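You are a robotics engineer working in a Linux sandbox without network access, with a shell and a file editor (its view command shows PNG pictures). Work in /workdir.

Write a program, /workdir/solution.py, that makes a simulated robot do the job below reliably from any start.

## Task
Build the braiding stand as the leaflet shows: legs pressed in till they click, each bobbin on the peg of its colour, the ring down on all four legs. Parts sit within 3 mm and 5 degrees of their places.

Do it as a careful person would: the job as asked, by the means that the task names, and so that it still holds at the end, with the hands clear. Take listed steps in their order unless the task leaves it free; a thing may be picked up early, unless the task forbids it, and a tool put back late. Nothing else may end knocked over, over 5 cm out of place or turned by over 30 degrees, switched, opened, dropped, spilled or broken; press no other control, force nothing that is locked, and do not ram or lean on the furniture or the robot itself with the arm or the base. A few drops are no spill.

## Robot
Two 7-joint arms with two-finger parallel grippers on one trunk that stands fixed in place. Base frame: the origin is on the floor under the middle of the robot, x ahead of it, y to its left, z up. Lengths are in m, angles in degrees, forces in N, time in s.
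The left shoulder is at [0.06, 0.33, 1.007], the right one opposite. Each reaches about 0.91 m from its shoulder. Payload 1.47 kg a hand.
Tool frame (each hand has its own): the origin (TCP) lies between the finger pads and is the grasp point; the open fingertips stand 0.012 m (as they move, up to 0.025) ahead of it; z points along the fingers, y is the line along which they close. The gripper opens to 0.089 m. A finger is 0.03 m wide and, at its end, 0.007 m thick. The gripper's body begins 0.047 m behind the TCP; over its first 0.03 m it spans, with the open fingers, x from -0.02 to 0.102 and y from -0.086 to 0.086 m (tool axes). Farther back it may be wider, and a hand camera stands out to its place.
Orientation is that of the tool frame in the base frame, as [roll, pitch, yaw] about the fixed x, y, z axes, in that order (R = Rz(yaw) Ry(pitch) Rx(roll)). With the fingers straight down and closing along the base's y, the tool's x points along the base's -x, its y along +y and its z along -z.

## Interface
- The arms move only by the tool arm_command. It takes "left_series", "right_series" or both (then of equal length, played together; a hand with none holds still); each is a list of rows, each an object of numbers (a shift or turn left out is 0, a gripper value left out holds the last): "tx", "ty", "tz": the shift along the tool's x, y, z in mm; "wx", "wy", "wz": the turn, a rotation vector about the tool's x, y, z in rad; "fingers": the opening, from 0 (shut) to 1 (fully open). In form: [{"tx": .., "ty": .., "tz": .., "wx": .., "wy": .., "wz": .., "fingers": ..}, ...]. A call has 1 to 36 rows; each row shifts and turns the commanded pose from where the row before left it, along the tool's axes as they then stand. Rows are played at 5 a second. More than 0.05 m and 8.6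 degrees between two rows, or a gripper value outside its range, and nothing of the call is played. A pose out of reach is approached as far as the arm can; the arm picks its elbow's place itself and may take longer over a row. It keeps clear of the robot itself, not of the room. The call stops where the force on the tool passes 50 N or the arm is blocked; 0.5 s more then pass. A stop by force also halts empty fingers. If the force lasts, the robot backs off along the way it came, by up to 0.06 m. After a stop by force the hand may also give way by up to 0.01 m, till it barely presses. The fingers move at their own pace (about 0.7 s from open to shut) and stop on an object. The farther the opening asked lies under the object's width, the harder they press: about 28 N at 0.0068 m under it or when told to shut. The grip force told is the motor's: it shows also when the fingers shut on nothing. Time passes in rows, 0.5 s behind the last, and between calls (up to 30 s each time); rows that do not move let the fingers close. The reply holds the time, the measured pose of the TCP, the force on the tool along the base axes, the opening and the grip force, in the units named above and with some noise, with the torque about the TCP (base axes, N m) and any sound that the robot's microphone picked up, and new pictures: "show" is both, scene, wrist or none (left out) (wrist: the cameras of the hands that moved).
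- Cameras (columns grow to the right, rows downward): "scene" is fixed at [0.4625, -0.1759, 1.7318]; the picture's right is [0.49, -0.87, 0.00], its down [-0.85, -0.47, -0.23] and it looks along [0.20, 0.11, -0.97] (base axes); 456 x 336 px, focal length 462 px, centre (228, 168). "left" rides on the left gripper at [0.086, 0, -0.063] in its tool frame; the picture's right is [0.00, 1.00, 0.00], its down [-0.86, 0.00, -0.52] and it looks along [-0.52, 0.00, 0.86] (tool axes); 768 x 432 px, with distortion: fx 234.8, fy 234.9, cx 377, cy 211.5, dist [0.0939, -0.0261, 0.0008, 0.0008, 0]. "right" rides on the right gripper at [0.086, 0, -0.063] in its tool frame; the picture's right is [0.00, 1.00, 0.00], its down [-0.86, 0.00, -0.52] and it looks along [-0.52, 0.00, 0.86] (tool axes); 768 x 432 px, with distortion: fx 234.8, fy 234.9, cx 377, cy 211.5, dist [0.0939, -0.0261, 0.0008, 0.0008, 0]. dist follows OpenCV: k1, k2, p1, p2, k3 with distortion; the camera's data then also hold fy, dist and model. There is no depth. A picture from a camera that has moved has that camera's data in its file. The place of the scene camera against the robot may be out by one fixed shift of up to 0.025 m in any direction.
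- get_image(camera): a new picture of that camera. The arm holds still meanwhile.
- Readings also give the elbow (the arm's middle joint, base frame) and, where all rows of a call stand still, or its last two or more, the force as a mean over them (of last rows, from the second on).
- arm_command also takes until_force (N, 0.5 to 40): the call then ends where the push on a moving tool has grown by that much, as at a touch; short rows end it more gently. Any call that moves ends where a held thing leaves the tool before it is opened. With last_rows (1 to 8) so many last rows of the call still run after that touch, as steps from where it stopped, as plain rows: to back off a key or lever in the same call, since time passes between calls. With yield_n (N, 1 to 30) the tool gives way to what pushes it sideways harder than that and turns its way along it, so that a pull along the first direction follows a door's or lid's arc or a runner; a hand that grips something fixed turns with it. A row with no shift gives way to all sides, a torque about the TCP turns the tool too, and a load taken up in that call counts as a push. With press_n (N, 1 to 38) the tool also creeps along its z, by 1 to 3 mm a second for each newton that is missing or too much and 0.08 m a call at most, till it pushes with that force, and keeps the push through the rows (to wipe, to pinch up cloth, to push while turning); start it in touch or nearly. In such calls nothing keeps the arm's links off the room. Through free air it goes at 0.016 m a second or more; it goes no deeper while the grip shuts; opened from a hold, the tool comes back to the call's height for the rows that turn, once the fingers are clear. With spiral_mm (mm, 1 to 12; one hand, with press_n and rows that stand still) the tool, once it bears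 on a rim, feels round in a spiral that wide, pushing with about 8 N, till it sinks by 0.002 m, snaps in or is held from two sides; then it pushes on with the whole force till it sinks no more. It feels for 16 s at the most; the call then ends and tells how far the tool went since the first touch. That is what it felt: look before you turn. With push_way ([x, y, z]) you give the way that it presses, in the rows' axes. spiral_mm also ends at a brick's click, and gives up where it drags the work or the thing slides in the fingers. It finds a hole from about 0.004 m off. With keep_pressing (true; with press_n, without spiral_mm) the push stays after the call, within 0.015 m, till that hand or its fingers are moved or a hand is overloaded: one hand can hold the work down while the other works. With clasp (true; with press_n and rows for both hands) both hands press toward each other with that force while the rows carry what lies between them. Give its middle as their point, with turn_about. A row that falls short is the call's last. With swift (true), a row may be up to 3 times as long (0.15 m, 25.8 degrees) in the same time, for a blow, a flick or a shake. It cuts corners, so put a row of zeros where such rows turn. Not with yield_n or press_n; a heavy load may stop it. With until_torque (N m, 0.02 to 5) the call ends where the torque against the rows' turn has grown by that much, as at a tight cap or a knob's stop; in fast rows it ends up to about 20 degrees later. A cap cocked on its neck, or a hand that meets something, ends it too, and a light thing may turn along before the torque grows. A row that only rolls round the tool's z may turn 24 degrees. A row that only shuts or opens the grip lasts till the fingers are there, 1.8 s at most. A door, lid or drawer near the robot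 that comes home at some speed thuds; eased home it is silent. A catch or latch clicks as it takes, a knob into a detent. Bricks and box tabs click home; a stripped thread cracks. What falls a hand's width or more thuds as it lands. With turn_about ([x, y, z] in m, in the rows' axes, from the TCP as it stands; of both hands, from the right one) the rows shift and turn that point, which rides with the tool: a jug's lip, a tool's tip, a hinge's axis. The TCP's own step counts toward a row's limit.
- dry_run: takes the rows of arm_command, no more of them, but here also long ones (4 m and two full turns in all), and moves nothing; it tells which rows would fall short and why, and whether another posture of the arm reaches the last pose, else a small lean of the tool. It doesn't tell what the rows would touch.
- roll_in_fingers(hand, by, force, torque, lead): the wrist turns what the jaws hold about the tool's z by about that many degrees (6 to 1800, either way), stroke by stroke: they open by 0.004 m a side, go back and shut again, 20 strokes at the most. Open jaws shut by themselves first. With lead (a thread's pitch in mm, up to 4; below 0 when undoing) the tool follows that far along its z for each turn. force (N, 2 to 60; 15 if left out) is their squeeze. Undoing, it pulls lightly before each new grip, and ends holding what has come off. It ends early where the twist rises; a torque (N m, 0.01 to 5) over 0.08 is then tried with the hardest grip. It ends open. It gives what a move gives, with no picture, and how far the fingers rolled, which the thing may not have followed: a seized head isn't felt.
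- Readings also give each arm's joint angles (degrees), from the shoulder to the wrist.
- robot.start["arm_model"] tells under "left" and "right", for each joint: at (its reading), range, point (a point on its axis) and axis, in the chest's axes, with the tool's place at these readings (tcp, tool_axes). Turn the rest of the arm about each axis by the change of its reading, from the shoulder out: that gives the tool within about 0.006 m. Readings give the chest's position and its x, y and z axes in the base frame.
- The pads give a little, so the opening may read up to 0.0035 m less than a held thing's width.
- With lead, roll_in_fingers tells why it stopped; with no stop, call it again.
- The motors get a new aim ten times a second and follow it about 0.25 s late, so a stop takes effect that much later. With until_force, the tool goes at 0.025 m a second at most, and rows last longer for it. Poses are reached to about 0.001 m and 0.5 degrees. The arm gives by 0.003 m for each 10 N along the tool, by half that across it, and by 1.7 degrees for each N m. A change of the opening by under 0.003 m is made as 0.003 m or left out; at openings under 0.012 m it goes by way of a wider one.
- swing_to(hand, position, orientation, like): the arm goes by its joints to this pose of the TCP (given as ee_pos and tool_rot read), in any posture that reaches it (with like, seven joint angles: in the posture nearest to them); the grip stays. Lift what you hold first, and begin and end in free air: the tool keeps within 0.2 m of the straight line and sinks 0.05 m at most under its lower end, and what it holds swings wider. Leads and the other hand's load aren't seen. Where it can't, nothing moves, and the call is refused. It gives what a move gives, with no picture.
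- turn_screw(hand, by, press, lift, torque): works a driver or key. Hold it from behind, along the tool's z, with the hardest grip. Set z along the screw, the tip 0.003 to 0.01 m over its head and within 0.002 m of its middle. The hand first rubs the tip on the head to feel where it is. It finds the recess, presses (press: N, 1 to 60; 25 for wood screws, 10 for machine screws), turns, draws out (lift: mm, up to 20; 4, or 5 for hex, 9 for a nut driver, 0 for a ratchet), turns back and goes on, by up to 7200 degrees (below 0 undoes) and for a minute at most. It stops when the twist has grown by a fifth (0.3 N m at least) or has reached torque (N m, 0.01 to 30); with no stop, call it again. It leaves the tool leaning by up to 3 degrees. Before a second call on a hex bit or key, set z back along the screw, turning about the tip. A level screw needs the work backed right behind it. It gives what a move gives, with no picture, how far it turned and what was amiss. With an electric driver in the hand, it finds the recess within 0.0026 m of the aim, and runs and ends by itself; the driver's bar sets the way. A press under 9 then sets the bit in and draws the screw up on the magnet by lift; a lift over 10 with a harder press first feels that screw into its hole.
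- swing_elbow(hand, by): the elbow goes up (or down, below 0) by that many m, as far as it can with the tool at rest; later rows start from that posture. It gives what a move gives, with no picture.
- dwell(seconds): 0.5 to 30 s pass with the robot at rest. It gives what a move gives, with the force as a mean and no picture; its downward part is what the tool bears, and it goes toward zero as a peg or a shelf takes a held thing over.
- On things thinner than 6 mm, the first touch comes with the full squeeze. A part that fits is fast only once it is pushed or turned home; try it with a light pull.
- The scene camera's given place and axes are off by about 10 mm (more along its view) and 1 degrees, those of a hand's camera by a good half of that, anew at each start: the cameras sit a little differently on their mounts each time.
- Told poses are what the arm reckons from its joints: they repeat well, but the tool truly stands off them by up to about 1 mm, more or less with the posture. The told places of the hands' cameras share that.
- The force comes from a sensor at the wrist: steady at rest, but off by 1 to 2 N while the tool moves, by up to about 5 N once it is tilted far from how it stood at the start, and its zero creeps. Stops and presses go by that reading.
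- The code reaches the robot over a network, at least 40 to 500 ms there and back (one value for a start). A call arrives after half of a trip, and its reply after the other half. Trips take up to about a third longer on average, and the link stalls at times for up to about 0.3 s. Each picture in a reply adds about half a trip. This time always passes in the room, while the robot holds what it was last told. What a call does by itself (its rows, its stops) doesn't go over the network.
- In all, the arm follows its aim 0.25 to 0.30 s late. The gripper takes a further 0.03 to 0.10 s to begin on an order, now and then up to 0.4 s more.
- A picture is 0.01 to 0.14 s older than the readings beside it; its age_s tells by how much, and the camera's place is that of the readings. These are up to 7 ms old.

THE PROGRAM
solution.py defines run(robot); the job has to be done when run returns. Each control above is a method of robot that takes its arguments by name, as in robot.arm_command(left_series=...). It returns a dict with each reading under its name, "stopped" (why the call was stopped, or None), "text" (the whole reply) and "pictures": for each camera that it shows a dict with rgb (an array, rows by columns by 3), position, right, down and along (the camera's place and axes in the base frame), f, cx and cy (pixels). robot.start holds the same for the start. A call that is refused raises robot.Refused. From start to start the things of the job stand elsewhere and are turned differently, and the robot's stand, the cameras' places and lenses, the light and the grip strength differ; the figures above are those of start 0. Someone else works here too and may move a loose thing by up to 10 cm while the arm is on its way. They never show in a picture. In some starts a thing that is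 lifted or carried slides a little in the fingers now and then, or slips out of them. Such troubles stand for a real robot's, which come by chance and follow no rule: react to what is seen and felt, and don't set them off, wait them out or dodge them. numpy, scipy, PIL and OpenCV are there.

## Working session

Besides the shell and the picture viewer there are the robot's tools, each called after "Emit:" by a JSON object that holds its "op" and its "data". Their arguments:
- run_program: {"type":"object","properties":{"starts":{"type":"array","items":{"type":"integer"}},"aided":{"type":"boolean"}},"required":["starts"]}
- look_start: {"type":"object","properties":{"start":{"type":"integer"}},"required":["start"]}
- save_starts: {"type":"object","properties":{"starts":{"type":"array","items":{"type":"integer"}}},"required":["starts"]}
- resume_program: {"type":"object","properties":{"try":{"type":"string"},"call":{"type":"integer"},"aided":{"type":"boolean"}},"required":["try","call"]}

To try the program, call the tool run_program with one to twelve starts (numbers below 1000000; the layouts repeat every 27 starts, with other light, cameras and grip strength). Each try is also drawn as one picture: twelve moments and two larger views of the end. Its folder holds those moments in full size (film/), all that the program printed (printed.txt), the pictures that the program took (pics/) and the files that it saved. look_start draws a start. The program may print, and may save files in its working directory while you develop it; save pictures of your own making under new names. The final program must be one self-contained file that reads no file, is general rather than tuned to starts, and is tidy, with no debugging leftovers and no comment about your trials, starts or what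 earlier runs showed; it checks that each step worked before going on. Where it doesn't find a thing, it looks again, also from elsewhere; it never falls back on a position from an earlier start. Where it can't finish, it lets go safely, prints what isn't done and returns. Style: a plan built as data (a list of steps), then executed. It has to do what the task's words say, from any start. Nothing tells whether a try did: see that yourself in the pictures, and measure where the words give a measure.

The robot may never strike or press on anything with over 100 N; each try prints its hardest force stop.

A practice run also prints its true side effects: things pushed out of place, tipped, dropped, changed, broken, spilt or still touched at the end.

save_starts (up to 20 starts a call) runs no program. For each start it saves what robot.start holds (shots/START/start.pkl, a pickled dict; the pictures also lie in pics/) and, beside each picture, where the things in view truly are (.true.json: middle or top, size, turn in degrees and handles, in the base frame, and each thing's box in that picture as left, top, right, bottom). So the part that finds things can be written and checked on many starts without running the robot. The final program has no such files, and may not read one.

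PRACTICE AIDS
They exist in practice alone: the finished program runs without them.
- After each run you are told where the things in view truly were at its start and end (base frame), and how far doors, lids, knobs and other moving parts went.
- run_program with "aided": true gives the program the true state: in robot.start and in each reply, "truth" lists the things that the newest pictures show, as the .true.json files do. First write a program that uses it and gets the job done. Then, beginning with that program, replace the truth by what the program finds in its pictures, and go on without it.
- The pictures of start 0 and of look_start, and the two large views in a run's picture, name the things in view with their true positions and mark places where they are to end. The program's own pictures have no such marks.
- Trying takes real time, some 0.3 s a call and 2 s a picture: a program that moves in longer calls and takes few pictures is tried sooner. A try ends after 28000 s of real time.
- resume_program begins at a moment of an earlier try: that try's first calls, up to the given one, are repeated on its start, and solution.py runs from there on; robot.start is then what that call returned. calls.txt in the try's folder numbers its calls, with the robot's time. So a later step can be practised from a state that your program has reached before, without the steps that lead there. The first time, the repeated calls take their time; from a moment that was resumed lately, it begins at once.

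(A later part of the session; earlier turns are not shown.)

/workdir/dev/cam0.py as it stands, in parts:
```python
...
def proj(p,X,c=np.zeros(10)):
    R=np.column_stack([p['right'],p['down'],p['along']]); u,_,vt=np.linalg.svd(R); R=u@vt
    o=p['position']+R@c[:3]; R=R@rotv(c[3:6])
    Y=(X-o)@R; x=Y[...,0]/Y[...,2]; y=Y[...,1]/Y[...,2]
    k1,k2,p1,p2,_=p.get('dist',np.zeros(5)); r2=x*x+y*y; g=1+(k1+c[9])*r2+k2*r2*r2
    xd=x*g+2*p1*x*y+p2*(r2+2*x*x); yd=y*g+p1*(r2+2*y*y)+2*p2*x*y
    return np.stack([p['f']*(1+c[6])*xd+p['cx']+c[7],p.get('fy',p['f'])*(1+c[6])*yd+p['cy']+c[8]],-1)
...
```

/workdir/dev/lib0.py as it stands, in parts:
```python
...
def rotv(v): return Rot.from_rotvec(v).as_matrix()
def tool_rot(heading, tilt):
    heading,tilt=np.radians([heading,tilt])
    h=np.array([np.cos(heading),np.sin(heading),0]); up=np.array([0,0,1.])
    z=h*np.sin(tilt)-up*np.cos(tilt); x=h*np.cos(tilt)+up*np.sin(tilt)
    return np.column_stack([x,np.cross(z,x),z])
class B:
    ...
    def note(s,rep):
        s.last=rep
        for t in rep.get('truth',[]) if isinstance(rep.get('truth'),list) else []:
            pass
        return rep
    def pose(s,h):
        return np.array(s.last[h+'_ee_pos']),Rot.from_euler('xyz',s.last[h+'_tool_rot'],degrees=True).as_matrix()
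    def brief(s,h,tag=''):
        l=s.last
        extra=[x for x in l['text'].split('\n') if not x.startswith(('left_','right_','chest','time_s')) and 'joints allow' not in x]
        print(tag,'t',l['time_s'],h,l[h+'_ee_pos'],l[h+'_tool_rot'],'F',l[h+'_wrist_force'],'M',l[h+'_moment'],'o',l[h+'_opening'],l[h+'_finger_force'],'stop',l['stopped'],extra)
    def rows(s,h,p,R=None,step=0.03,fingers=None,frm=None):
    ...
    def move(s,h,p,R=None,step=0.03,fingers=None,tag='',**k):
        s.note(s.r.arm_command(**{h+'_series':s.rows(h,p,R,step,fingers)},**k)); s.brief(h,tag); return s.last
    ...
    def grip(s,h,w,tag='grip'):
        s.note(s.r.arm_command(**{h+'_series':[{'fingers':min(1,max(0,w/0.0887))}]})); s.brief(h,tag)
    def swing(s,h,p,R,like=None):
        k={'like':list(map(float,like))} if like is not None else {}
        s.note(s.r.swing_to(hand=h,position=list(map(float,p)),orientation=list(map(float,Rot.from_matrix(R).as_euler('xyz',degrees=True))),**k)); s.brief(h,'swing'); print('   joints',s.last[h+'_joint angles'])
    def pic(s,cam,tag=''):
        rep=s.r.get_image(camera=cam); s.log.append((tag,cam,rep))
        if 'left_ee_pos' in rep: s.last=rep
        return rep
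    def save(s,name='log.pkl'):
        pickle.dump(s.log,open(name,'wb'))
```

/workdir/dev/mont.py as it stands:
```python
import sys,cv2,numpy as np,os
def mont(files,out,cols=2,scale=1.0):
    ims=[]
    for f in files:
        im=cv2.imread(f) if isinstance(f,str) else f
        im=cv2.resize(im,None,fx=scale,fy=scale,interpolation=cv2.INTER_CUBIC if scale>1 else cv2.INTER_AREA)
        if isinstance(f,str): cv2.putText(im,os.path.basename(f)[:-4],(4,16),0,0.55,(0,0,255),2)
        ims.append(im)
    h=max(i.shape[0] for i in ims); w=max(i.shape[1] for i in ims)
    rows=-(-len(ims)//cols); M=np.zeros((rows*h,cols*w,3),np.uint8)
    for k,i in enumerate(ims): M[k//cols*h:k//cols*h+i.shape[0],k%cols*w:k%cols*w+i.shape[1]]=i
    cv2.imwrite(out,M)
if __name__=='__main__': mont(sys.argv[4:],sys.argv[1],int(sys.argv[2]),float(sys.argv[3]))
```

Emit:
{"op": "run_program", "data": {"starts": [2], "aided": true}}

```text
start 2: the program ran to its end; ended at 143 s after 110 calls; force stops 0; side effects: none; picture: runs/005_start2/film.png
truly, at the start (base frame, m): braiding stand base middle [0.686, -0.099, 0.763], turned -81.0 degrees; braiding bobbin middle [0.689, 0.086, 0.771], turned 10.0 degrees; braiding bobbin middle [0.506, -0.062, 0.76], turned 83.0 degrees; braiding bobbin middle [0.747, 0.086, 0.771], turned 60.0 degrees; braiding bobbin middle [0.631, 0.086, 0.771], turned -40.0 degrees; braiding ring middle [0.631, -0.364, 0.776], turned -82.0 degrees; stand leg middle [0.573, 0.156, 0.813], turned -90.0 degrees; stand leg middle [0.631, 0.156, 0.813], turned -90.0 degrees; stand leg middle [0.689, 0.156, 0.813], turned -90.0 degrees; stand leg middle [0.747, 0.156, 0.813], turned -90.0 degrees; leg board middle [0.66, 0.12, 0.755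], turned -90.0 degrees; spool pack middle [0.572, 0.425, 0.759], turned -95.0 degrees; spool pack middle [0.66, 0.425, 0.759], turned -84.0 degrees; spool pack middle [0.572, 0.519, 0.759], turned -86.0 degrees; mat middle [0.66, 0.472, 0.742], turned -90.0 degrees; clasp tin middle [0.748, 0.425, 0.756], turned -90.0 degrees
truly, at the end (base frame, m): braiding stand base middle [0.72, -0.044, 0.763], turned -89.0 degrees; braiding bobbin middle [0.69, 0.089, 0.771], turned 10.0 degrees; braiding bobbin middle [0.506, -0.062, 0.76], turned 83.0 degrees; braiding bobbin middle [0.748, 0.09, 0.771], turned 61.0 degrees; braiding bobbin middle [0.632, 0.088, 0.771], turned -39.0 degrees; braiding ring middle [0.631, -0.364, 0.776], turned -82.0 degrees; stand leg middle [0.759, -0.083, 0.807], turned -122.0 degrees; stand leg middle [0.758, -0.005, 0.807], turned -121.0 degrees; stand leg middle [0.681, -0.084, 0.807], turned -120.0 degrees; stand leg middle [0.68, -0.006, 0.807], turned -112.0 degrees; leg board middle [0.66, 0.123, 0.755], turned -89.0 degrees; spool pack middle [0.572, 0.425, 0.759], turned -95.0 degrees; spool pack middle [0.66, 0.425, 0.759], turned -84.0 degrees; ring rest middle [0.631, -0.364, 0.753], turned -82.0 degrees; clasp tin middle [0.748, 0.425, 0.756], turned -90.0 degrees; mat middle [0.66, 0.472, 0.742], turned -90.0 degrees
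0.0212 27.8 stop None ['stops so far: 1']
grip t 120.5 left [0.6819, -0.007, 0.7983] [-179.9, -41.6, -34.9] F [-0.2, -0.4, -0.2] M [0.0, -0.09, 0.04] o 0.05 0.0 stop None ['stops so far: 1']
 t 121.8 left [0.6684, 0.0022, 0.8521] [-179.9, -39.7, -34.9] F [0.6, -0.8, -0.8] M [0.05, 0.0, 0.03] o 0.05 0.1 stop None ['stops so far: 1']
[{'name': 'braiding stand base', 'centre': [0.72, -0.044, 0.763], 'size': [0.2, 0.2, 0.046], 'yaw': -89.0, 'tilt': 0, 'foot_top_z': [0.74, 0.786]}, {'name': 'stand leg', 'centre': [0.759, -0.083, 0.807], 'size': [0.022, 0.022, 0.117], 'yaw': -122.0, 'tilt': 0, 'foot_top_z': [0.748, 0.865]}, {'name': 'stand leg', 'centre': [0.758, -0.005, 0.807], 'size': [0.022, 0.022, 0.117], 'yaw': -121.0, 'tilt': 0, 'foot_top_z': [0.748, 0.865]}, {'name': 'stand leg', 'centre': [0.681, -0.084, 0.807], 'size': [0.022, 0.022, 0.117], 'yaw': -120.0, 'tilt': 0, 'foot_top_z': [0.748, 0.865]}, {'name': 'stand leg', 'centre': [0.68, -0.006, 0.807], 'size': [0.022, 0.022, 0.117], 'yaw': -112.0, 'tilt': 0, 'foot_top_z': [0.748, 0.865]}]
 t 124.2 left [0.5499, 0.1002, 0.9504] [-179.7, -70.1, -60.4] F [1.1, -1.7, -1.4] M [-0.08, -0.05, -0.02] o 0.05 0.0 stop None ['stops so far: 1']
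 t 127.8 left [0.5499, 0.149, 0.9799] [180.0, -45.0, 0.1] F [0.2, -1.1, -0.9] M [0.09, -0.09, 0.1] o 0.05 0.2 stop None ['stops so far: 1']
 t 131.4 right [0.4999, -0.1203, 1.0196] [1.1, -80.0, -91.3] F [1.7, -2.4, -1.3] M [0.12, -0.06, 0.24] o 0.0888 0.1 stop None ['stops so far: 1']
grip t 132.7 left [0.5501, 0.1488, 0.9792] [180.0, -45.0, 0.1] F [0.4, -0.4, -0.5] M [0.04, -0.02, 0.04] o 0.0888 0.1 stop None ['stops so far: 1']
grip t 134.0 left [0.5501, 0.1487, 0.9792] [180.0, -45.0, 0.1] F [0.4, -0.5, -0.6] M [0.05, -0.03, 0.05] o 0.05 0.1 stop None ['stops so far: 1']
grip t 135.1 left [0.5501, 0.1487, 0.9792] [180.0, -45.0, 0.1] F [0.2, -0.5, -0.5] M [0.04, -0.04, 0.05] o 0.022 0.0 stop None ['stops so far: 1']
 t 138.8 left [0.5501, 0.1507, 0.9801] [180.0, 0.0, 89.9] F [0.4, 0.1, -0.3] M [-0.02, 0.04, 0.0] o 0.022 0.0 stop None ['stops so far: 1']
grip t 140.2 left [0.5503, 0.1512, 0.9802] [179.9, 0.0, 89.9] F [0.2, -0.2, 0.0] M [0.03, 0.02, 0.0] o 0.0888 0.1 stop None ['stops so far: 1']
grip t 141.4 left [0.5503, 0.1512, 0.9802] [179.9, 0.0, 89.9] F [0.2, -0.2, 0.0] M [0.02, 0.02, 0.0] o 0.05 0.0 stop None ['stops so far: 1']
grip t 142.7 left [0.5503, 0.1512, 0.9802] [179.9, 0.0, 89.9] F [0.1, -0.2, 0.0] M [0.03, 0.01, 0.0] o 0.022 0.0 stop None ['stops so far: 1']
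```

```bash
cd /workdir/runs/005_start2; grep -v '^\[{' printed.txt | sed 's/ stop None//; s/stops so far: .//' | grep -E '===|pull|grip|touch|press|spiral|target|lift' | head -40 | cut -c1-330; ls pics | grep png | tr '\n' ' '
```

```text
=== leg 0
grip t 11.2 left [0.5696, 0.1562, 0.8441] [-179.9, -39.9, -14.9] F [0.6, -0.6, -0.5] M [0.06, -0.01, 0.05] o 0.0216 28.0 []
pull t 13.0 left [0.5696, 0.1564, 0.865] [-179.9, -39.9, -14.9] F [0.2, -0.6, -1.0] M [0.05, -0.05, 0.05] o 0.0216 27.7 []
lift t 14.0 left [0.57, 0.1568, 0.9046] [-179.9, -39.9, -14.8] F [0.2, -0.7, -0.8] M [0.07, -0.03, 0.06] o 0.0216 27.7 []
target z at rim [ 0.7279 -0.1295  0.8528]
touch t 21.3 left [0.7281, -0.1298, 0.846] [-179.9, -40.2, -34.9] F [0.8, -1.1, -0.4] M [0.01, -0.02, 0.03] o 0.0216 28.1 stop stopped in row 8 (left hand): the force on the tool changed by as much as was asked; the commanded pose now lies on the row's line, as far along as the tool got ["stopped in row 8 (left hand): the force 
press15 t 23.9 left [0.7282, -0.13, 0.8447] [-179.8, -40.7, -35.1] F [-8.9, 5.2, 15.2] M [0.12, 0.12, 0.02] o 0.0216 28.1 ['heard: snap']
press30 t 26.5 left [0.7325, -0.1333, 0.8269] [-179.9, -41.9, -35.0] F [-2.9, 0.7, 22.8] M [-0.04, 0.05, 0.04] o 0.0212 28.4 []
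press38 t 29.7 left [0.7336, -0.1338, 0.8111] [-180.0, -42.1, -35.0] F [0.2, -0.8, 0.9] M [0.02, 0.0, 0.02] o 0.0212 27.6 stop stopped in row 10 (left hand): the arm was blocked; the commanded pose is now the measured one ['', 'stopped in row 10 (left hand): the arm was blocked; the commanded pose is now the measured one']
grip t 31.4 left [0.7335, -0.1337, 0.8112] [-179.9, -42.2, -35.0] F [0.2, -0.5, -0.1] M [0.03, -0.02, 0.04] o 0.05 0.1 ['']
=== leg 1
grip t 39.8 left [0.6276, 0.1568, 0.8435] [180.0, -40.3, -14.9] F [0.5, -0.4, -0.5] M [0.04, -0.02, 0.03] o 0.0216 27.9 ['']
pull t 41.6 left [0.627, 0.1567, 0.8634] [179.9, -40.3, -14.9] F [0.3, -0.9, -0.9] M [0.09, -0.04, 0.07] o 0.0216 28.0 ['']
lift t 42.7 left [0.6271, 0.1568, 0.9023] [179.9, -40.2, -15.0] F [0.3, -0.7, -0.9] M [0.06, -0.01, 0.05] o 0.0216 28.0 ['']
target z at rim [ 0.7157 -0.0512  0.8528]
touch t 49.0 left [0.7157, -0.0514, 0.8503] [179.9, -40.0, -35.3] F [0.6, -0.5, -1.4] M [0.0, -0.03, 0.01] o 0.0216 28.3 stop stopped in row 5 (left hand): the force on the tool changed by as much as was asked; the commanded pose now lies on the row's line, as far along as the tool got ['', "stopped in row 5 (left hand): the for
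press15 t 51.6 left [0.7168, -0.0528, 0.837] [-179.9, -40.9, -35.5] F [-2.7, -0.4, 14.8] M [0.0, 0.11, 0.03] o 0.0216 28.2 ['']
press30 t 54.3 left [0.7196, -0.0548, 0.8177] [-179.8, -41.8, -35.7] F [-3.4, -1.3, 23.3] M [-0.05, 0.06, 0.0] o 0.0216 27.8 ['heard: snap', '']
press38 t 56.9 left [0.7205, -0.0558, 0.7971] [-179.9, -41.9, -35.5] F [-9.6, 0.6, 37.8] M [0.17, 0.4, 0.08] o 0.0212 27.6 ['']
grip t 59.1 left [0.7204, -0.0557, 0.7974] [-179.9, -41.9, -35.4] F [-0.4, -0.7, 0.2] M [0.05, -0.07, 0.08] o 0.05 0.1 ['']
=== leg 2
grip t 66.6 left [0.6859, 0.1572, 0.8437] [179.8, -39.9, -14.9] F [0.1, -0.6, -0.5] M [0.04, -0.04, 0.04] o 0.0216 28.5 ['']
pull t 68.3 left [0.6857, 0.1574, 0.8636] [179.8, -39.9, -14.9] F [0.6, -1.0, -1.2] M [0.09, -0.02, 0.08] o 0.0216 27.9 ['']
lift t 69.5 left [0.686, 0.1571, 0.9036] [179.8, -39.9, -14.9] F [0.1, -0.7, -0.9] M [0.05, -0.06, 0.05] o 0.0216 28.3 ['']
target z at rim [ 0.652  -0.1387  0.8528]
touch t 76.1 left [0.6524, -0.1391, 0.8527] [-179.9, -39.8, -35.0] F [0.0, -1.1, -0.4] M [0.07, -0.05, 0.08] o 0.0216 27.8 stop stopped in row 5 (left hand): the force on the tool changed by as much as was asked; the commanded pose now lies on the row's line, as far along as the tool got ['', "stopped in row 5 (left hand): the f
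spiral t 88.2 left [0.6509, -0.1417, 0.795] [-179.9, -43.1, -34.2] F [0.5, -0.5, -0.1] M [0.02, -0.01, 0.05] o 0.0216 28.2 stop stopped in row 5 (left hand): it sank and bears again, or is held from two sides; the commanded pose is now the measured one ['the left tool went since the first touch: [-0.0017, -0.0024, -0.0578]', 'he
press38 t 90.9 left [0.6518, -0.1424, 0.7926] [180.0, -44.3, -34.0] F [-20.7, 12.0, 37.2] M [0.31, 0.33, 0.07] o 0.0216 27.7 ['']
grip t 92.8 left [0.6517, -0.1423, 0.7924] [180.0, -44.3, -34.0] F [0.6, -0.9, -0.7] M [0.06, -0.01, 0.06] o 0.0504 0.0 ['']
=== leg 3
grip t 100.9 left [0.7442, 0.1594, 0.8437] [-179.5, -39.8, -14.8] F [0.9, 1.8, -0.7] M [0.25, -0.03, 0.05] o 0.0216 28.4 ['']
pull t 102.8 left [0.7443, 0.1569, 0.8646] [179.9, -39.8, -14.6] F [0.6, -0.6, -1.1] M [0.05, -0.02, 0.04] o 0.0216 28.0 ['']
lift t 103.8 left [0.7435, 0.1575, 0.9042] [-180.0, -39.7, -14.6] F [0.4, -0.5, -1.1] M [0.04, -0.03, 0.04] o 0.0216 28.0 ['']
target z at rim [ 0.6768 -0.0039  0.8528]
touch t 110.6 left [0.6772, -0.0044, 0.8376] [179.9, -40.2, -35.0] F [0.4, -0.9, -0.5] M [0.06, -0.05, 0.06] o 0.0216 28.5 stop stopped in row 9 (left hand): the force on the tool changed by as much as was asked; the commanded pose now lies on the row's line, as far along as the tool got ['', "stopped in row 9 (left hand): the f
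press15 t 113.2 left [0.6779, -0.0044, 0.8359] [-179.9, -40.5, -35.0] F [-5.4, 1.3, 14.9] M [0.06, 0.03, 0.02] o 0.0216 28.2 ['heard: snap', '']
press30 t 115.8 left [0.681, -0.0066, 0.8181] [-179.9, -41.2, -34.9] F [-3.1, -0.6, 23.2] M [0.01, 0.03, 0.08] o 0.0216 27.9 ['']
press38 t 118.5 left [0.682, -0.0072, 0.798] [180.0, -41.5, -35.0] F [-8.3, 1.4, 38.7] M [0.12, 0.33, 0.05] o 0.0212 27.8 ['']
grip t 120.5 left [0.6819, -0.007, 0.7983] [-179.9, -41.6, -34.9] F [-0.2, -0.4, -0.2] M [0.0, -0.09, 0.04] o 0.05 0.0 ['']
grip t 132.7 left [0.5501, 0.1488, 0.9792] [180.0, -45.0, 0.1] F [0.4, -0.4, -0.5] M [0.04, -0.02, 0.04] o 0.0888 0.1 ['']
000_left.png 000_right.png 000_scene.png 005_left.png 010_left.png 013_left.png 014_scene.png 016_scene.png 019_left.png 026_left.png 029_left.png 032_left.png 036_left.png 040_left.png 041_scene.png 043_scene.png 046_left.png 053_left.png 056_left.png 059_left.png 063_left.png 067_left.png 068_scene.png 070_scene.png 073_left.png 078_left.png 082_left.png 084_left.png 089_left.png 092_left.png 093_scene.png 095_scene.png 098_left.png 104_left.png 108_left.png 110_left.png 115_right.png 117_right.png 120_right.png 123_right.png 125_right.png 128_right.png 
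```

```bash
cd /workdir/runs/005_start2; python3 -c "
import pickle
L=pickle.load(open('log.pkl','rb'))
for t,c,r in L[:27]:
    print(t,c,[(x['centre'][:2],x['yaw']) for x in r['truth'] if 'base' in x['name']],[(x['centre'],x['tilt']) for x in r['truth'] if x['name']=='stand leg' and abs(x['centre'][1]-0.156)>0.002])
" | cut -c1-220; grep -E "^(touch|spiral)" printed.txt | cut -c130-700 | sed -n '1p;4p'; P=pics; python3 ../../dev/mont.py ../../v/a.png 2 1 $P/005_left.png $P/013_left.png $P/019_left.png $P/098_left.png $P/108_left.png $P/110_left.png;  python3 ../../dev/mont.py ../../v/b.png 2 1 $P/115_right.png $P/120_right.png $P/123_right.png $P/128_right.png
```

```text
pre left [([0.686, -0.099], -81.0)] []
gripped left [([0.686, -0.099], -81.0)] []
lifted left [([0.686, -0.099], -81.0)] []
 scene [([0.686, -0.099], -81.0)] []
 scene [([0.686, -0.099], -81.0)] [([0.729, -0.133, 0.883], 0)]
over left [([0.686, -0.099], -81.0)] [([0.73, -0.131, 0.827], 0)]
pressed left [([0.686, -0.099], -81.0)] [([0.731, -0.132, 0.807], 0)]
after left [([0.686, -0.099], -81.0)] [([0.731, -0.132, 0.807], 0)]
pre left [([0.686, -0.099], -81.0)] [([0.731, -0.132, 0.807], 0)]
gripped left [([0.686, -0.099], -81.0)] [([0.731, -0.132, 0.807], 0)]
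lifted left [([0.686, -0.099], -81.0)] [([0.731, -0.132, 0.807], 0)]
 scene [([0.686, -0.099], -81.0)] [([0.731, -0.132, 0.807], 0)]
 scene [([0.686, -0.099], -81.0)] [([0.731, -0.132, 0.807], 0), ([0.719, -0.053, 0.884], 0)]
over left [([0.686, -0.099], -81.0)] [([0.731, -0.132, 0.807], 0), ([0.718, -0.054, 0.828], 0)]
pressed left [([0.687, -0.099], -81.0)] [([0.731, -0.132, 0.807], 0), ([0.719, -0.055, 0.807], 0)]
after left [([0.687, -0.099], -81.0)] [([0.731, -0.132, 0.807], 0), ([0.719, -0.055, 0.807], 0)]
pre left [([0.687, -0.099], -81.0)] [([0.731, -0.132, 0.807], 0), ([0.719, -0.055, 0.807], 0)]
gripped left [([0.687, -0.099], -81.0)] [([0.731, -0.132, 0.807], 0), ([0.719, -0.055, 0.807], 0)]
lifted left [([0.687, -0.099], -81.0)] [([0.731, -0.132, 0.807], 0), ([0.719, -0.055, 0.807], 0)]
 scene [([0.687, -0.099], -81.0)] [([0.731, -0.132, 0.807], 0), ([0.719, -0.055, 0.807], 0)]
 scene [([0.687, -0.099], -81.0)] [([0.731, -0.132, 0.807], 0), ([0.719, -0.055, 0.807], 0), ([0.655, -0.14, 0.883], 1)]
over left [([0.687, -0.099], -81.0)] [([0.731, -0.132, 0.807], 0), ([0.719, -0.055, 0.807], 0), ([0.655, -0.141, 0.827], 0)]
pressed left [([0.687, -0.099], -81.0)] [([0.731, -0.132, 0.806], 0), ([0.719, -0.055, 0.806], 0), ([0.654, -0.144, 0.806], 0)]
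after left [([0.687, -0.099], -81.0)] [([0.731, -0.132, 0.807], 0), ([0.719, -0.055, 0.807], 0), ([0.654, -0.144, 0.807], 0)]
pre left [([0.719, -0.044], -89.0)] [([0.759, -0.082, 0.807], 0), ([0.758, -0.004, 0.807], 0), ([0.681, -0.083, 0.807], 0), ([0.747, 0.16, 0.813], 0)]
gripped left [([0.719, -0.044], -89.0)] [([0.759, -0.083, 0.807], 0), ([0.758, -0.005, 0.807], 0), ([0.681, -0.084, 0.807], 0), ([0.747, 0.159, 0.814], 1)]
lifted left [([0.719, -0.044], -89.0)] [([0.759, -0.083, 0.807], 0), ([0.758, -0.005, 0.807], 0), ([0.681, -0.084, 0.807], 0)]
opped in row 8 (left hand): the force on the tool changed by as much as was asked; the commanded pose now lies on the row's line, as far along as the tool got ["stopped in row 8 (left hand): the force on the tool changed by as much as was asked; the commanded pose now lies on the row's line, as far along as the tool got"]
topped in row 5 (left hand): it sank and bears again, or is held from two sides; the commanded pose is now the measured one ['the left tool went since the first touch: [-0.0017, -0.0024, -0.0578]', 'heard: snap', 'stops so far: 1', 'stopped in row 5 (left hand): it sank and bears again, or is held from two sides; the commanded pose is now the measured one']
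```

View /workdir/v/a.png

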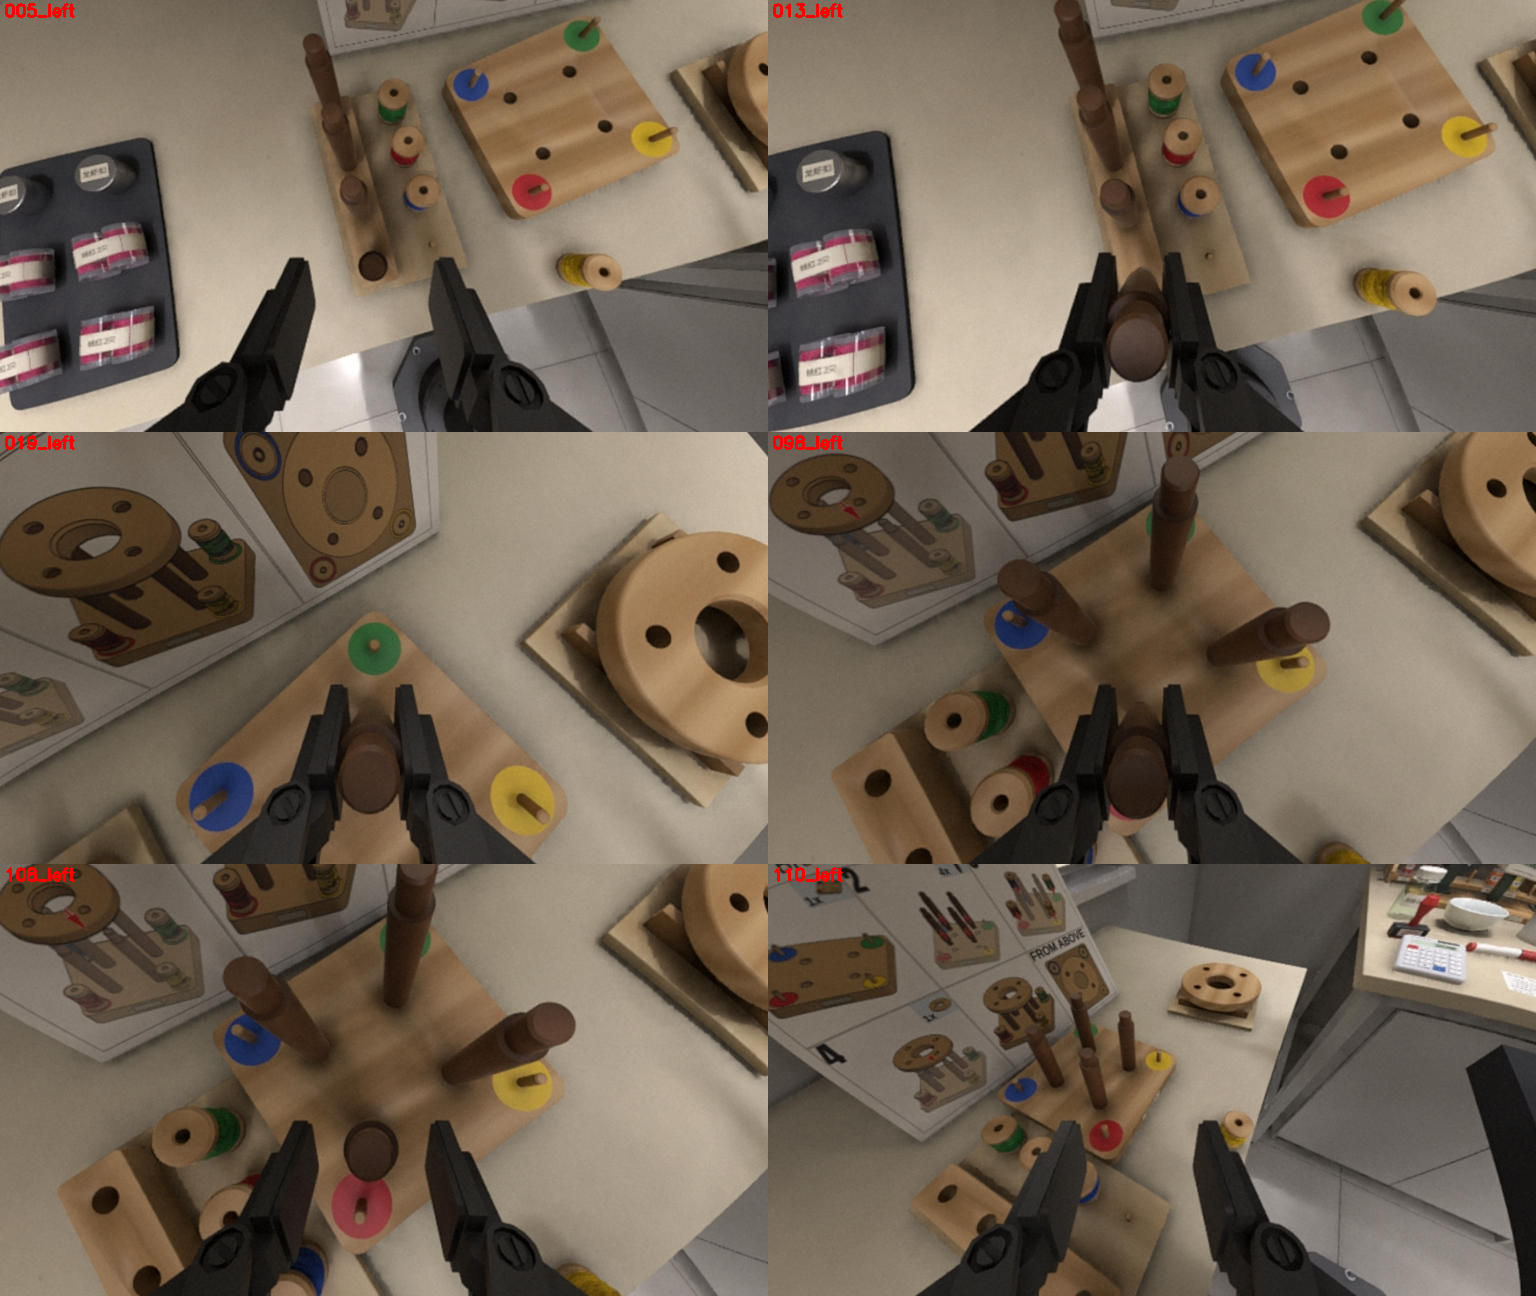

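View /workdir/v/b.png

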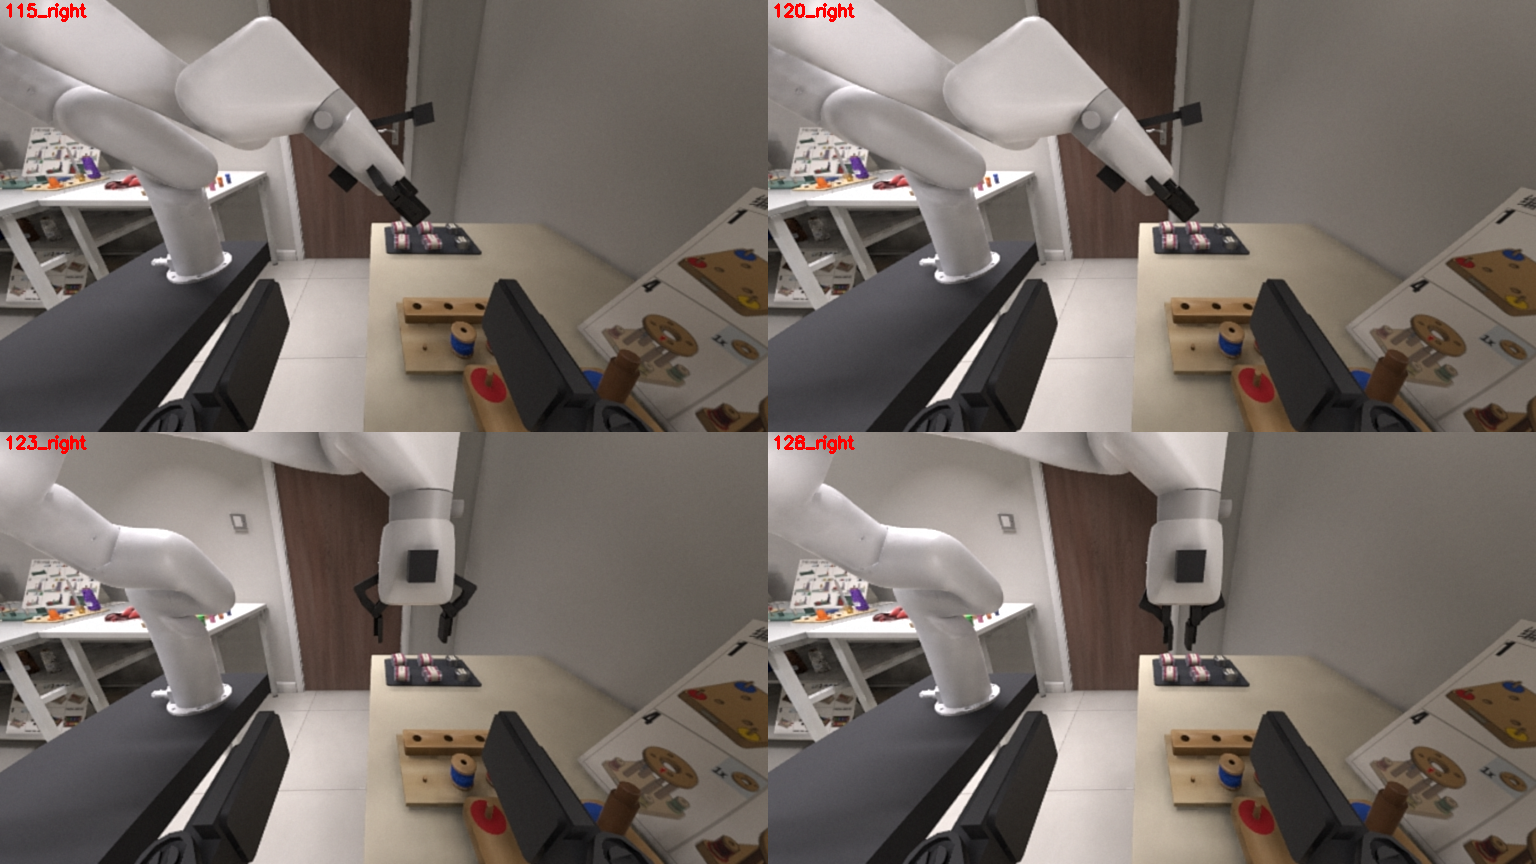

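```bash
cd /workdir/dev && cat > g3.py <<'EOF'
from cam0 import *
from lib0 import tool_rot
L=pickle.load(open('../runs/005_start2/log.pkl','rb'))
H=[r['pictures'][c] for t,c,r in L if t=='hand']
out=[]
for p,R,ax in [(H[0],tool_rot(0,45),0),(H[2],tool_rot(0,45),0),(H[3],tool_rot(90,0),1),(H[4],tool_rot(90,0),1),(H[5],tool_rot(90,0),1)]:
    a=np.arange(-0.12,0.12,0.00075) if ax==1 else np.arange(-0.13,0.15,0.00075); z=np.arange(-0.36,0.05,0.00075)
    X=np.array([0.55,0.15,0.98])+z[:,None,None]*R[:,2]+a[None,:,None]*R[:,ax]
    uv=proj(p,X).astype(np.float32); im=cv2.remap(p['rgb'],uv[...,0],uv[...,1],cv2.INTER_CUBIC)
    im=(255*(im/255.)**0.6).astype(np.uint8)
    for v in np.arange(-0.12,0.15,0.02):
        k=int((v-a[0])/0.00075); 
        if k<im.shape[1]: im[::4,k]=(255,0,0) if abs(v)<1e-6 else (0,160,255)
    for v in np.arange(-0.36,0.05,0.02):
        k=int((v-z[0])/0.00075); im[k,::4]=(255,0,0) if abs(v)<1e-6 else (0,160,255); cv2.putText(im,'%d'%round(v*1000),(0,k),0,0.35,(255,255,0))
    out.append(im)
cv2.imwrite('../v/a.png',np.hstack(out)[...,::-1])
EOF
python3 g3.py
```

```text
(no output)
```

View /workdir/v/a.png

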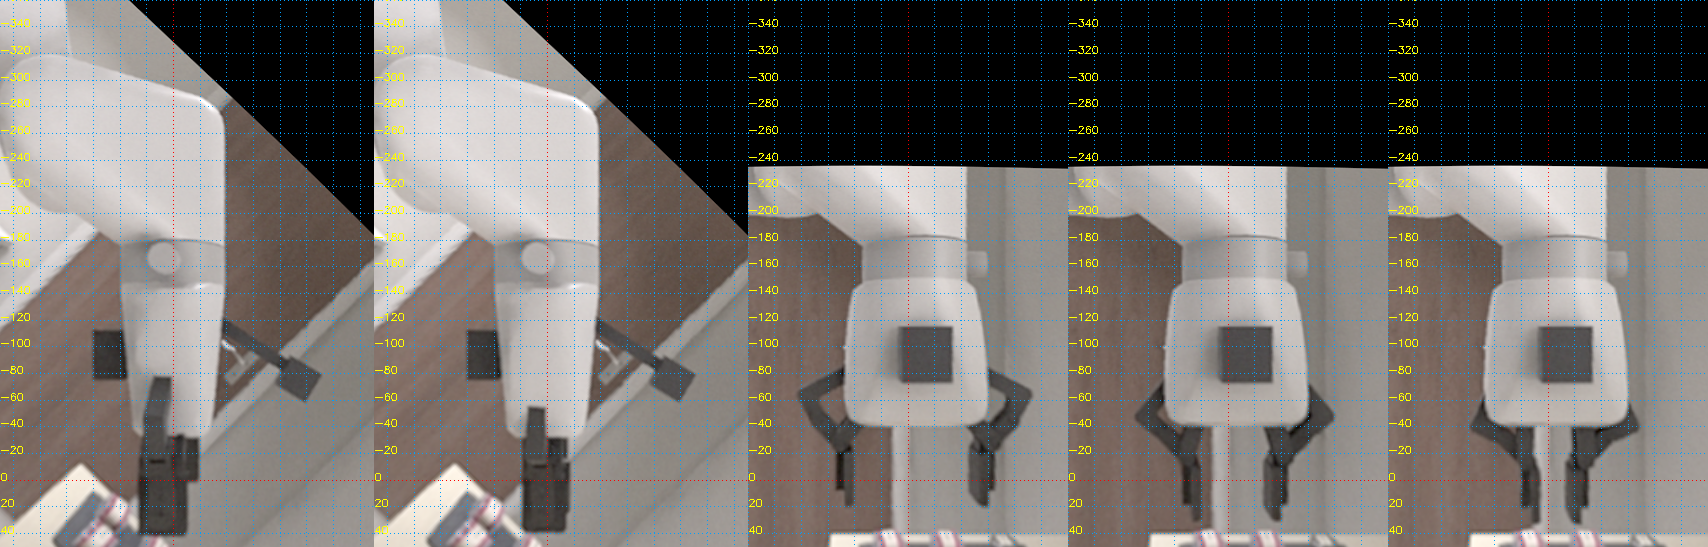

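```bash
cd /workdir/dev && sed -i "s/'stop',l\['stopped'\],extra/'stop',(l['stopped'] or '')[15:90],[x[:70] for x in extra if x and 'stop' not in x]/" lib0.py && cat > e3.py <<'EOF'
UP=np.array([0,0,1.])
def base(b):
    t=[t for t in b.pic('scene')['truth'] if t['name']=='braiding stand base'][0]
    return np.array([*t['centre'][:2],0.764]),t['yaw']+90
def show(b,h,name):
    print('   ',[(t['centre'],t['yaw'],t['tilt']) for t in b.pic(h,'after')['truth'] if name in t['name']])
def bob(b,h,src,k,h0,h1,tilt,off):
    print('=== bobbin',k)
    R=tool_rot(h0,tilt); g=np.array(src)+0.004*UP-0.005*R[:,2]
    b.move(h,[g[0],g[1],0.94],R,fingers=0.6); b.pic(h,'pre')
    b.move(h,g+0.04*UP,R); b.pic(h,'pre'); b.move(h,g,R,step=0.01); b.grip(h,0); b.move(h,[g[0],g[1],0.94],R); b.pic(h,'held')
    c,yaw=base(b); peg=c+rotv([0,0,np.radians(yaw)])@[k[0]*.074,k[1]*.074,0]+off
    R=tool_rot(h1,tilt); g=peg+0.024*UP-0.005*R[:,2]; print('seat',g)
    b.move(h,[g[0],g[1],0.94],R); b.move(h,g+0.028*UP,R,step=0.015); b.move(h,g+0.028*UP,R); show(b,h,'bobbin')
    b.move(h,g-0.004*UP,R,step=0.003,until_force=4,tag='touch')
    if b.pose(h)[0][2]>g[2]+0.004:
        b.note(b.r.arm_command(**{h+'_series':[{}]*5},press_n=10,spiral_mm=5,push_way=list(map(float,R.T@-UP)))); b.brief(h,'spiral')
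    b.grip(h,0.048); p=b.pose(h)[0]; b.move(h,[p[0],p[1],0.94],R,step=0.015); show(b,h,'bobbin')
def run(robot):
    b=B(robot)
    b.swing('right',[0.45,-0.35,1.0],tool_rot(5,30),[0,0,0,100,0,60,0])
    b.swing('left',[0.50,0.2,1.0],tool_rot(-15,40),[15,0,0,100,0,60,0])
    r=robot.dry_run(left_series=b.rows('left',[0.7,0.0,0.9],tool_rot(-60,45),step=1)[:1]); print({k:v for k,v in r.items()})
    r=robot.dry_run(left_series=[{'tz':100},{'tz':300},{'wz':3.0},{'wz':1.5}]); print({k:v for k,v in r.items()})
    bob(b,'left',[0.632,0.088,0.771],(1,1),-15,-70,45,np.zeros(3))
    bob(b,'left',[0.69,0.089,0.771],(-1,1),-15,-30,40,np.array([0,0.0015,0]))
    b.move('left',[0.45,0.35,1.0],tool_rot(-5,30))
    bob(b,'right',[0.506,-0.062,0.76],(-1,-1),25,30,35,np.array([0,-0.003,0]))
    h='right'
    print('=== ring')
    ring=np.array([0.631,-0.364,0.776]); R=tool_rot(8,25)
    g=ring+0.055*R[:,1]+0.016*UP-0.005*R[:,2]
    b.move(h,[g[0],g[1],0.94],R,fingers=0.8); b.pic(h,'ringpre'); b.move(h,g+0.04*UP,R); b.pic(h,'ringpre'); b.move(h,g,R,step=0.01,until_force=5); b.grip(h,0)
    b.move(h,[g[0],g[1],0.94],R); show(b,h,'braiding ring')
    c,yaw=base(b); R=tool_rot(yaw,25); g=c+(0.085+0.009)*UP+0.055*R[:,1]+0.016*UP-0.005*R[:,2]; print('seat',g)
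    b.move(h,[g[0],g[1]-0.12,0.94],R); b.pic(h,'ringside')
    b.move(h,[g[0],g[1],0.94],R); b.move(h,g+0.022*UP,R,step=0.01); b.move(h,g+0.022*UP,R); show(b,h,'braiding ring')
    b.move(h,g-0.004*UP,R,step=0.003,until_force=5,tag='touch'); show(b,h,'braiding ring')
    if b.pose(h)[0][2]>g[2]+0.004:
        b.note(b.r.arm_command(**{h+'_series':[{}]*5},press_n=15,spiral_mm=4,push_way=list(map(float,R.T@-UP)))); b.brief(h,'spiral'); show(b,h,'braiding ring')
    b.grip(h,0.065); p=b.pose(h)[0]; b.move(h,[p[0],p[1],0.96],R,step=0.015); show(b,h,'braiding ring')
    b.save()
EOF
cat lib0.py e3.py > ../solution.py
```

```text
(no output)
```

Emit:
{"op": "resume_program", "data": {"try": "005_start2", "call": 110, "aided": true}}

```text
start 2: the program ran to its end; ended at 252 s after 79 calls; force stops 0; side effects: none; picture: runs/006_start2/film.png
truly, at the start (base frame, m): braiding stand base middle [0.686, -0.099, 0.763], turned -81.0 degrees; braiding bobbin middle [0.689, 0.086, 0.771], turned 10.0 degrees; braiding bobbin middle [0.506, -0.062, 0.76], turned 83.0 degrees; braiding bobbin middle [0.747, 0.086, 0.771], turned 60.0 degrees; braiding bobbin middle [0.631, 0.086, 0.771], turned -40.0 degrees; braiding ring middle [0.631, -0.364, 0.776], turned -82.0 degrees; stand leg middle [0.573, 0.156, 0.813], turned -90.0 degrees; stand leg middle [0.631, 0.156, 0.813], turned -90.0 degrees; stand leg middle [0.689, 0.156, 0.813], turned -90.0 degrees; stand leg middle [0.747, 0.156, 0.813], turned -90.0 degrees; leg board middle [0.66, 0.12, 0.755], turned -90.0 degrees; spool pack middle [0.572, 0.425, 0.759], turned -95.0 degrees; spool pack middle [0.66, 0.425, 0.759], turned -84.0 degrees; spool pack middle [0.572, 0.519, 0.759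], turned -86.0 degrees; mat middle [0.66, 0.472, 0.742], turned -90.0 degrees; clasp tin middle [0.748, 0.425, 0.756], turned -90.0 degrees
truly, at the end (base frame, m): braiding stand base middle [0.719, -0.045, 0.763], turned -89.0 degrees; braiding bobbin middle [0.645, 0.029, 0.784], turned -4.0 degrees; braiding bobbin middle [0.646, -0.119, 0.784], turned 92.0 degrees; braiding bobbin middle [0.747, 0.089, 0.771], turned 61.0 degrees; braiding bobbin middle [0.793, 0.03, 0.784], turned -95.0 degrees; braiding ring middle [0.719, -0.045, 0.858], turned -89.0 degrees; stand leg middle [0.758, -0.084, 0.807], turned -122.0 degrees; stand leg middle [0.758, -0.006, 0.807], turned -122.0 degrees; stand leg middle [0.68, -0.084, 0.807], turned -120.0 degrees; stand leg middle [0.68, -0.006, 0.807], turned -112.0 degrees; leaflet middle [0.936, -0.073, 0.873], turned -93.0 degrees; spool pack middle [0.572, 0.425, 0.759], turned -95.0 degrees; spool pack middle [0.572, 0.519, 0.759], turned -86.0 degrees; leg board middle [0.66, 0.123, 0.755], turned -89.0 degrees; spool pack middle [0.66, 0.425, 0.759], turned -84.0 degrees; ring rest middle [0.631, -0.364, 0.753], turned -82.0 degrees
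grip t 223.5 right [0.6451, -0.1205, 0.7926] [179.9, -35.4, 30.2] F [0.3, -0.2, -0.6] M [0.04, 0.0, 0.03] o 0.0476 0.2 stop  []
 t 226.3 right [0.6453, -0.1207, 0.94] [-179.8, -35.1, 30.0] F [0.6, 0.1, -0.3] M [0.0, 0.05, 0.02] o 0.0476 0.0 stop  []
    [([0.645, 0.029, 0.784], -4.0, 0), ([0.646, -0.119, 0.784], 92.0, 0), ([0.747, 0.089, 0.771], 61.0, 0), ([0.793, 0.03, 0.784], -95.0, 0)]
=== ring
 t 229.1 right [0.6356, -0.4189, 0.9404] [179.9, -25.0, 8.1] F [0.3, 0.0, 0.1] M [-0.01, 0.06, 0.01] o 0.0716 0.1 stop  []
 t 230.6 right [0.6366, -0.4197, 0.8365] [179.8, -25.1, 8.1] F [0.5, 0.1, -0.2] M [-0.02, 0.06, 0.0] o 0.0716 0.1 stop  []
 t 232.9 right [0.6368, -0.4178, 0.7962] [-179.7, -25.1, 7.9] F [0.5, 0.1, -0.1] M [-0.02, 0.06, -0.01] o 0.0716 0.0 stop  []
grip t 234.7 right [0.6368, -0.4176, 0.7964] [-179.9, -25.1, 7.9] F [0.6, 0.5, -0.2] M [-0.13, 0.0, 0.02] o 0.0548 27.6 stop  []
 t 236.4 right [0.6362, -0.4188, 0.9401] [179.9, -24.6, 8.1] F [0.3, 0.4, -2.4] M [-0.15, 0.01, -0.01] o 0.0548 27.6 stop  []
    [([0.633, -0.366, 0.919], -84.0, 1)]
seat [ 0.7178 -0.1     0.8785]
 t 239.4 right [0.7193, -0.2199, 0.9402] [-179.9, -25.2, 0.9] F [0.2, 0.2, -2.1] M [-0.14, 0.01, 0.0] o 0.0512 27.9 stop  []
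 t 240.9 right [0.7182, -0.1014, 0.941] [-180.0, -25.3, 0.8] F [0.6, 0.0, -1.6] M [-0.14, 0.09, -0.02] o 0.0512 27.9 stop  []
 t 242.6 right [0.7183, -0.0993, 0.9054] [-178.6, -25.2, 0.3] F [-0.5, -0.4, 4.4] M [0.53, -0.01, 0.08] o 0.0512 27.1 stop  []
 t 243.4 right [0.7188, -0.0994, 0.9034] [-179.5, -25.3, 0.9] F [0.9, 0.0, 7.1] M [0.64, 0.0, -0.12] o 0.0512 27.5 stop  []
    [([0.716, -0.044, 0.874], -88.0, 0)]
touch t 244.7 right [0.7188, -0.0995, 0.9034] [-179.5, -25.4, 1.0] F [-0.5, 0.0, 0.4] M [-0.03, 0.05, 0.0] o 0.0512 26.9 stop 3 (right hand): the force on the tool changed by as much as was asked; the  []
    [([0.716, -0.044, 0.874], -88.0, 0)]
spiral t 249.2 right [0.7199, -0.1004, 0.8877] [-179.1, -26.4, 0.2] F [0.0, 0.0, 0.8] M [-0.12, 0.06, -0.04] o 0.0508 26.9 stop 5 (right hand): it sank and bears again, or is held from two sides; the com ['the right tool went since the first touch: [0.0013, -0.0008, -0.0157]']
    [([0.719, -0.045, 0.859], -89.0, 1)]
grip t 250.4 right [0.7198, -0.1004, 0.8877] [-179.1, -26.4, 0.2] F [0.5, 0.3, 0.0] M [-0.04, 0.07, -0.01] o 0.0656 0.0 stop  []
 t 252.0 right [0.72, -0.101, 0.9602] [-179.6, -25.2, 0.8] F [0.2, 0.2, 0.1] M [-0.03, 0.03, -0.01] o 0.0656 0.1 stop  []
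    [([0.719, -0.045, 0.858], -89.0, 0)]
```

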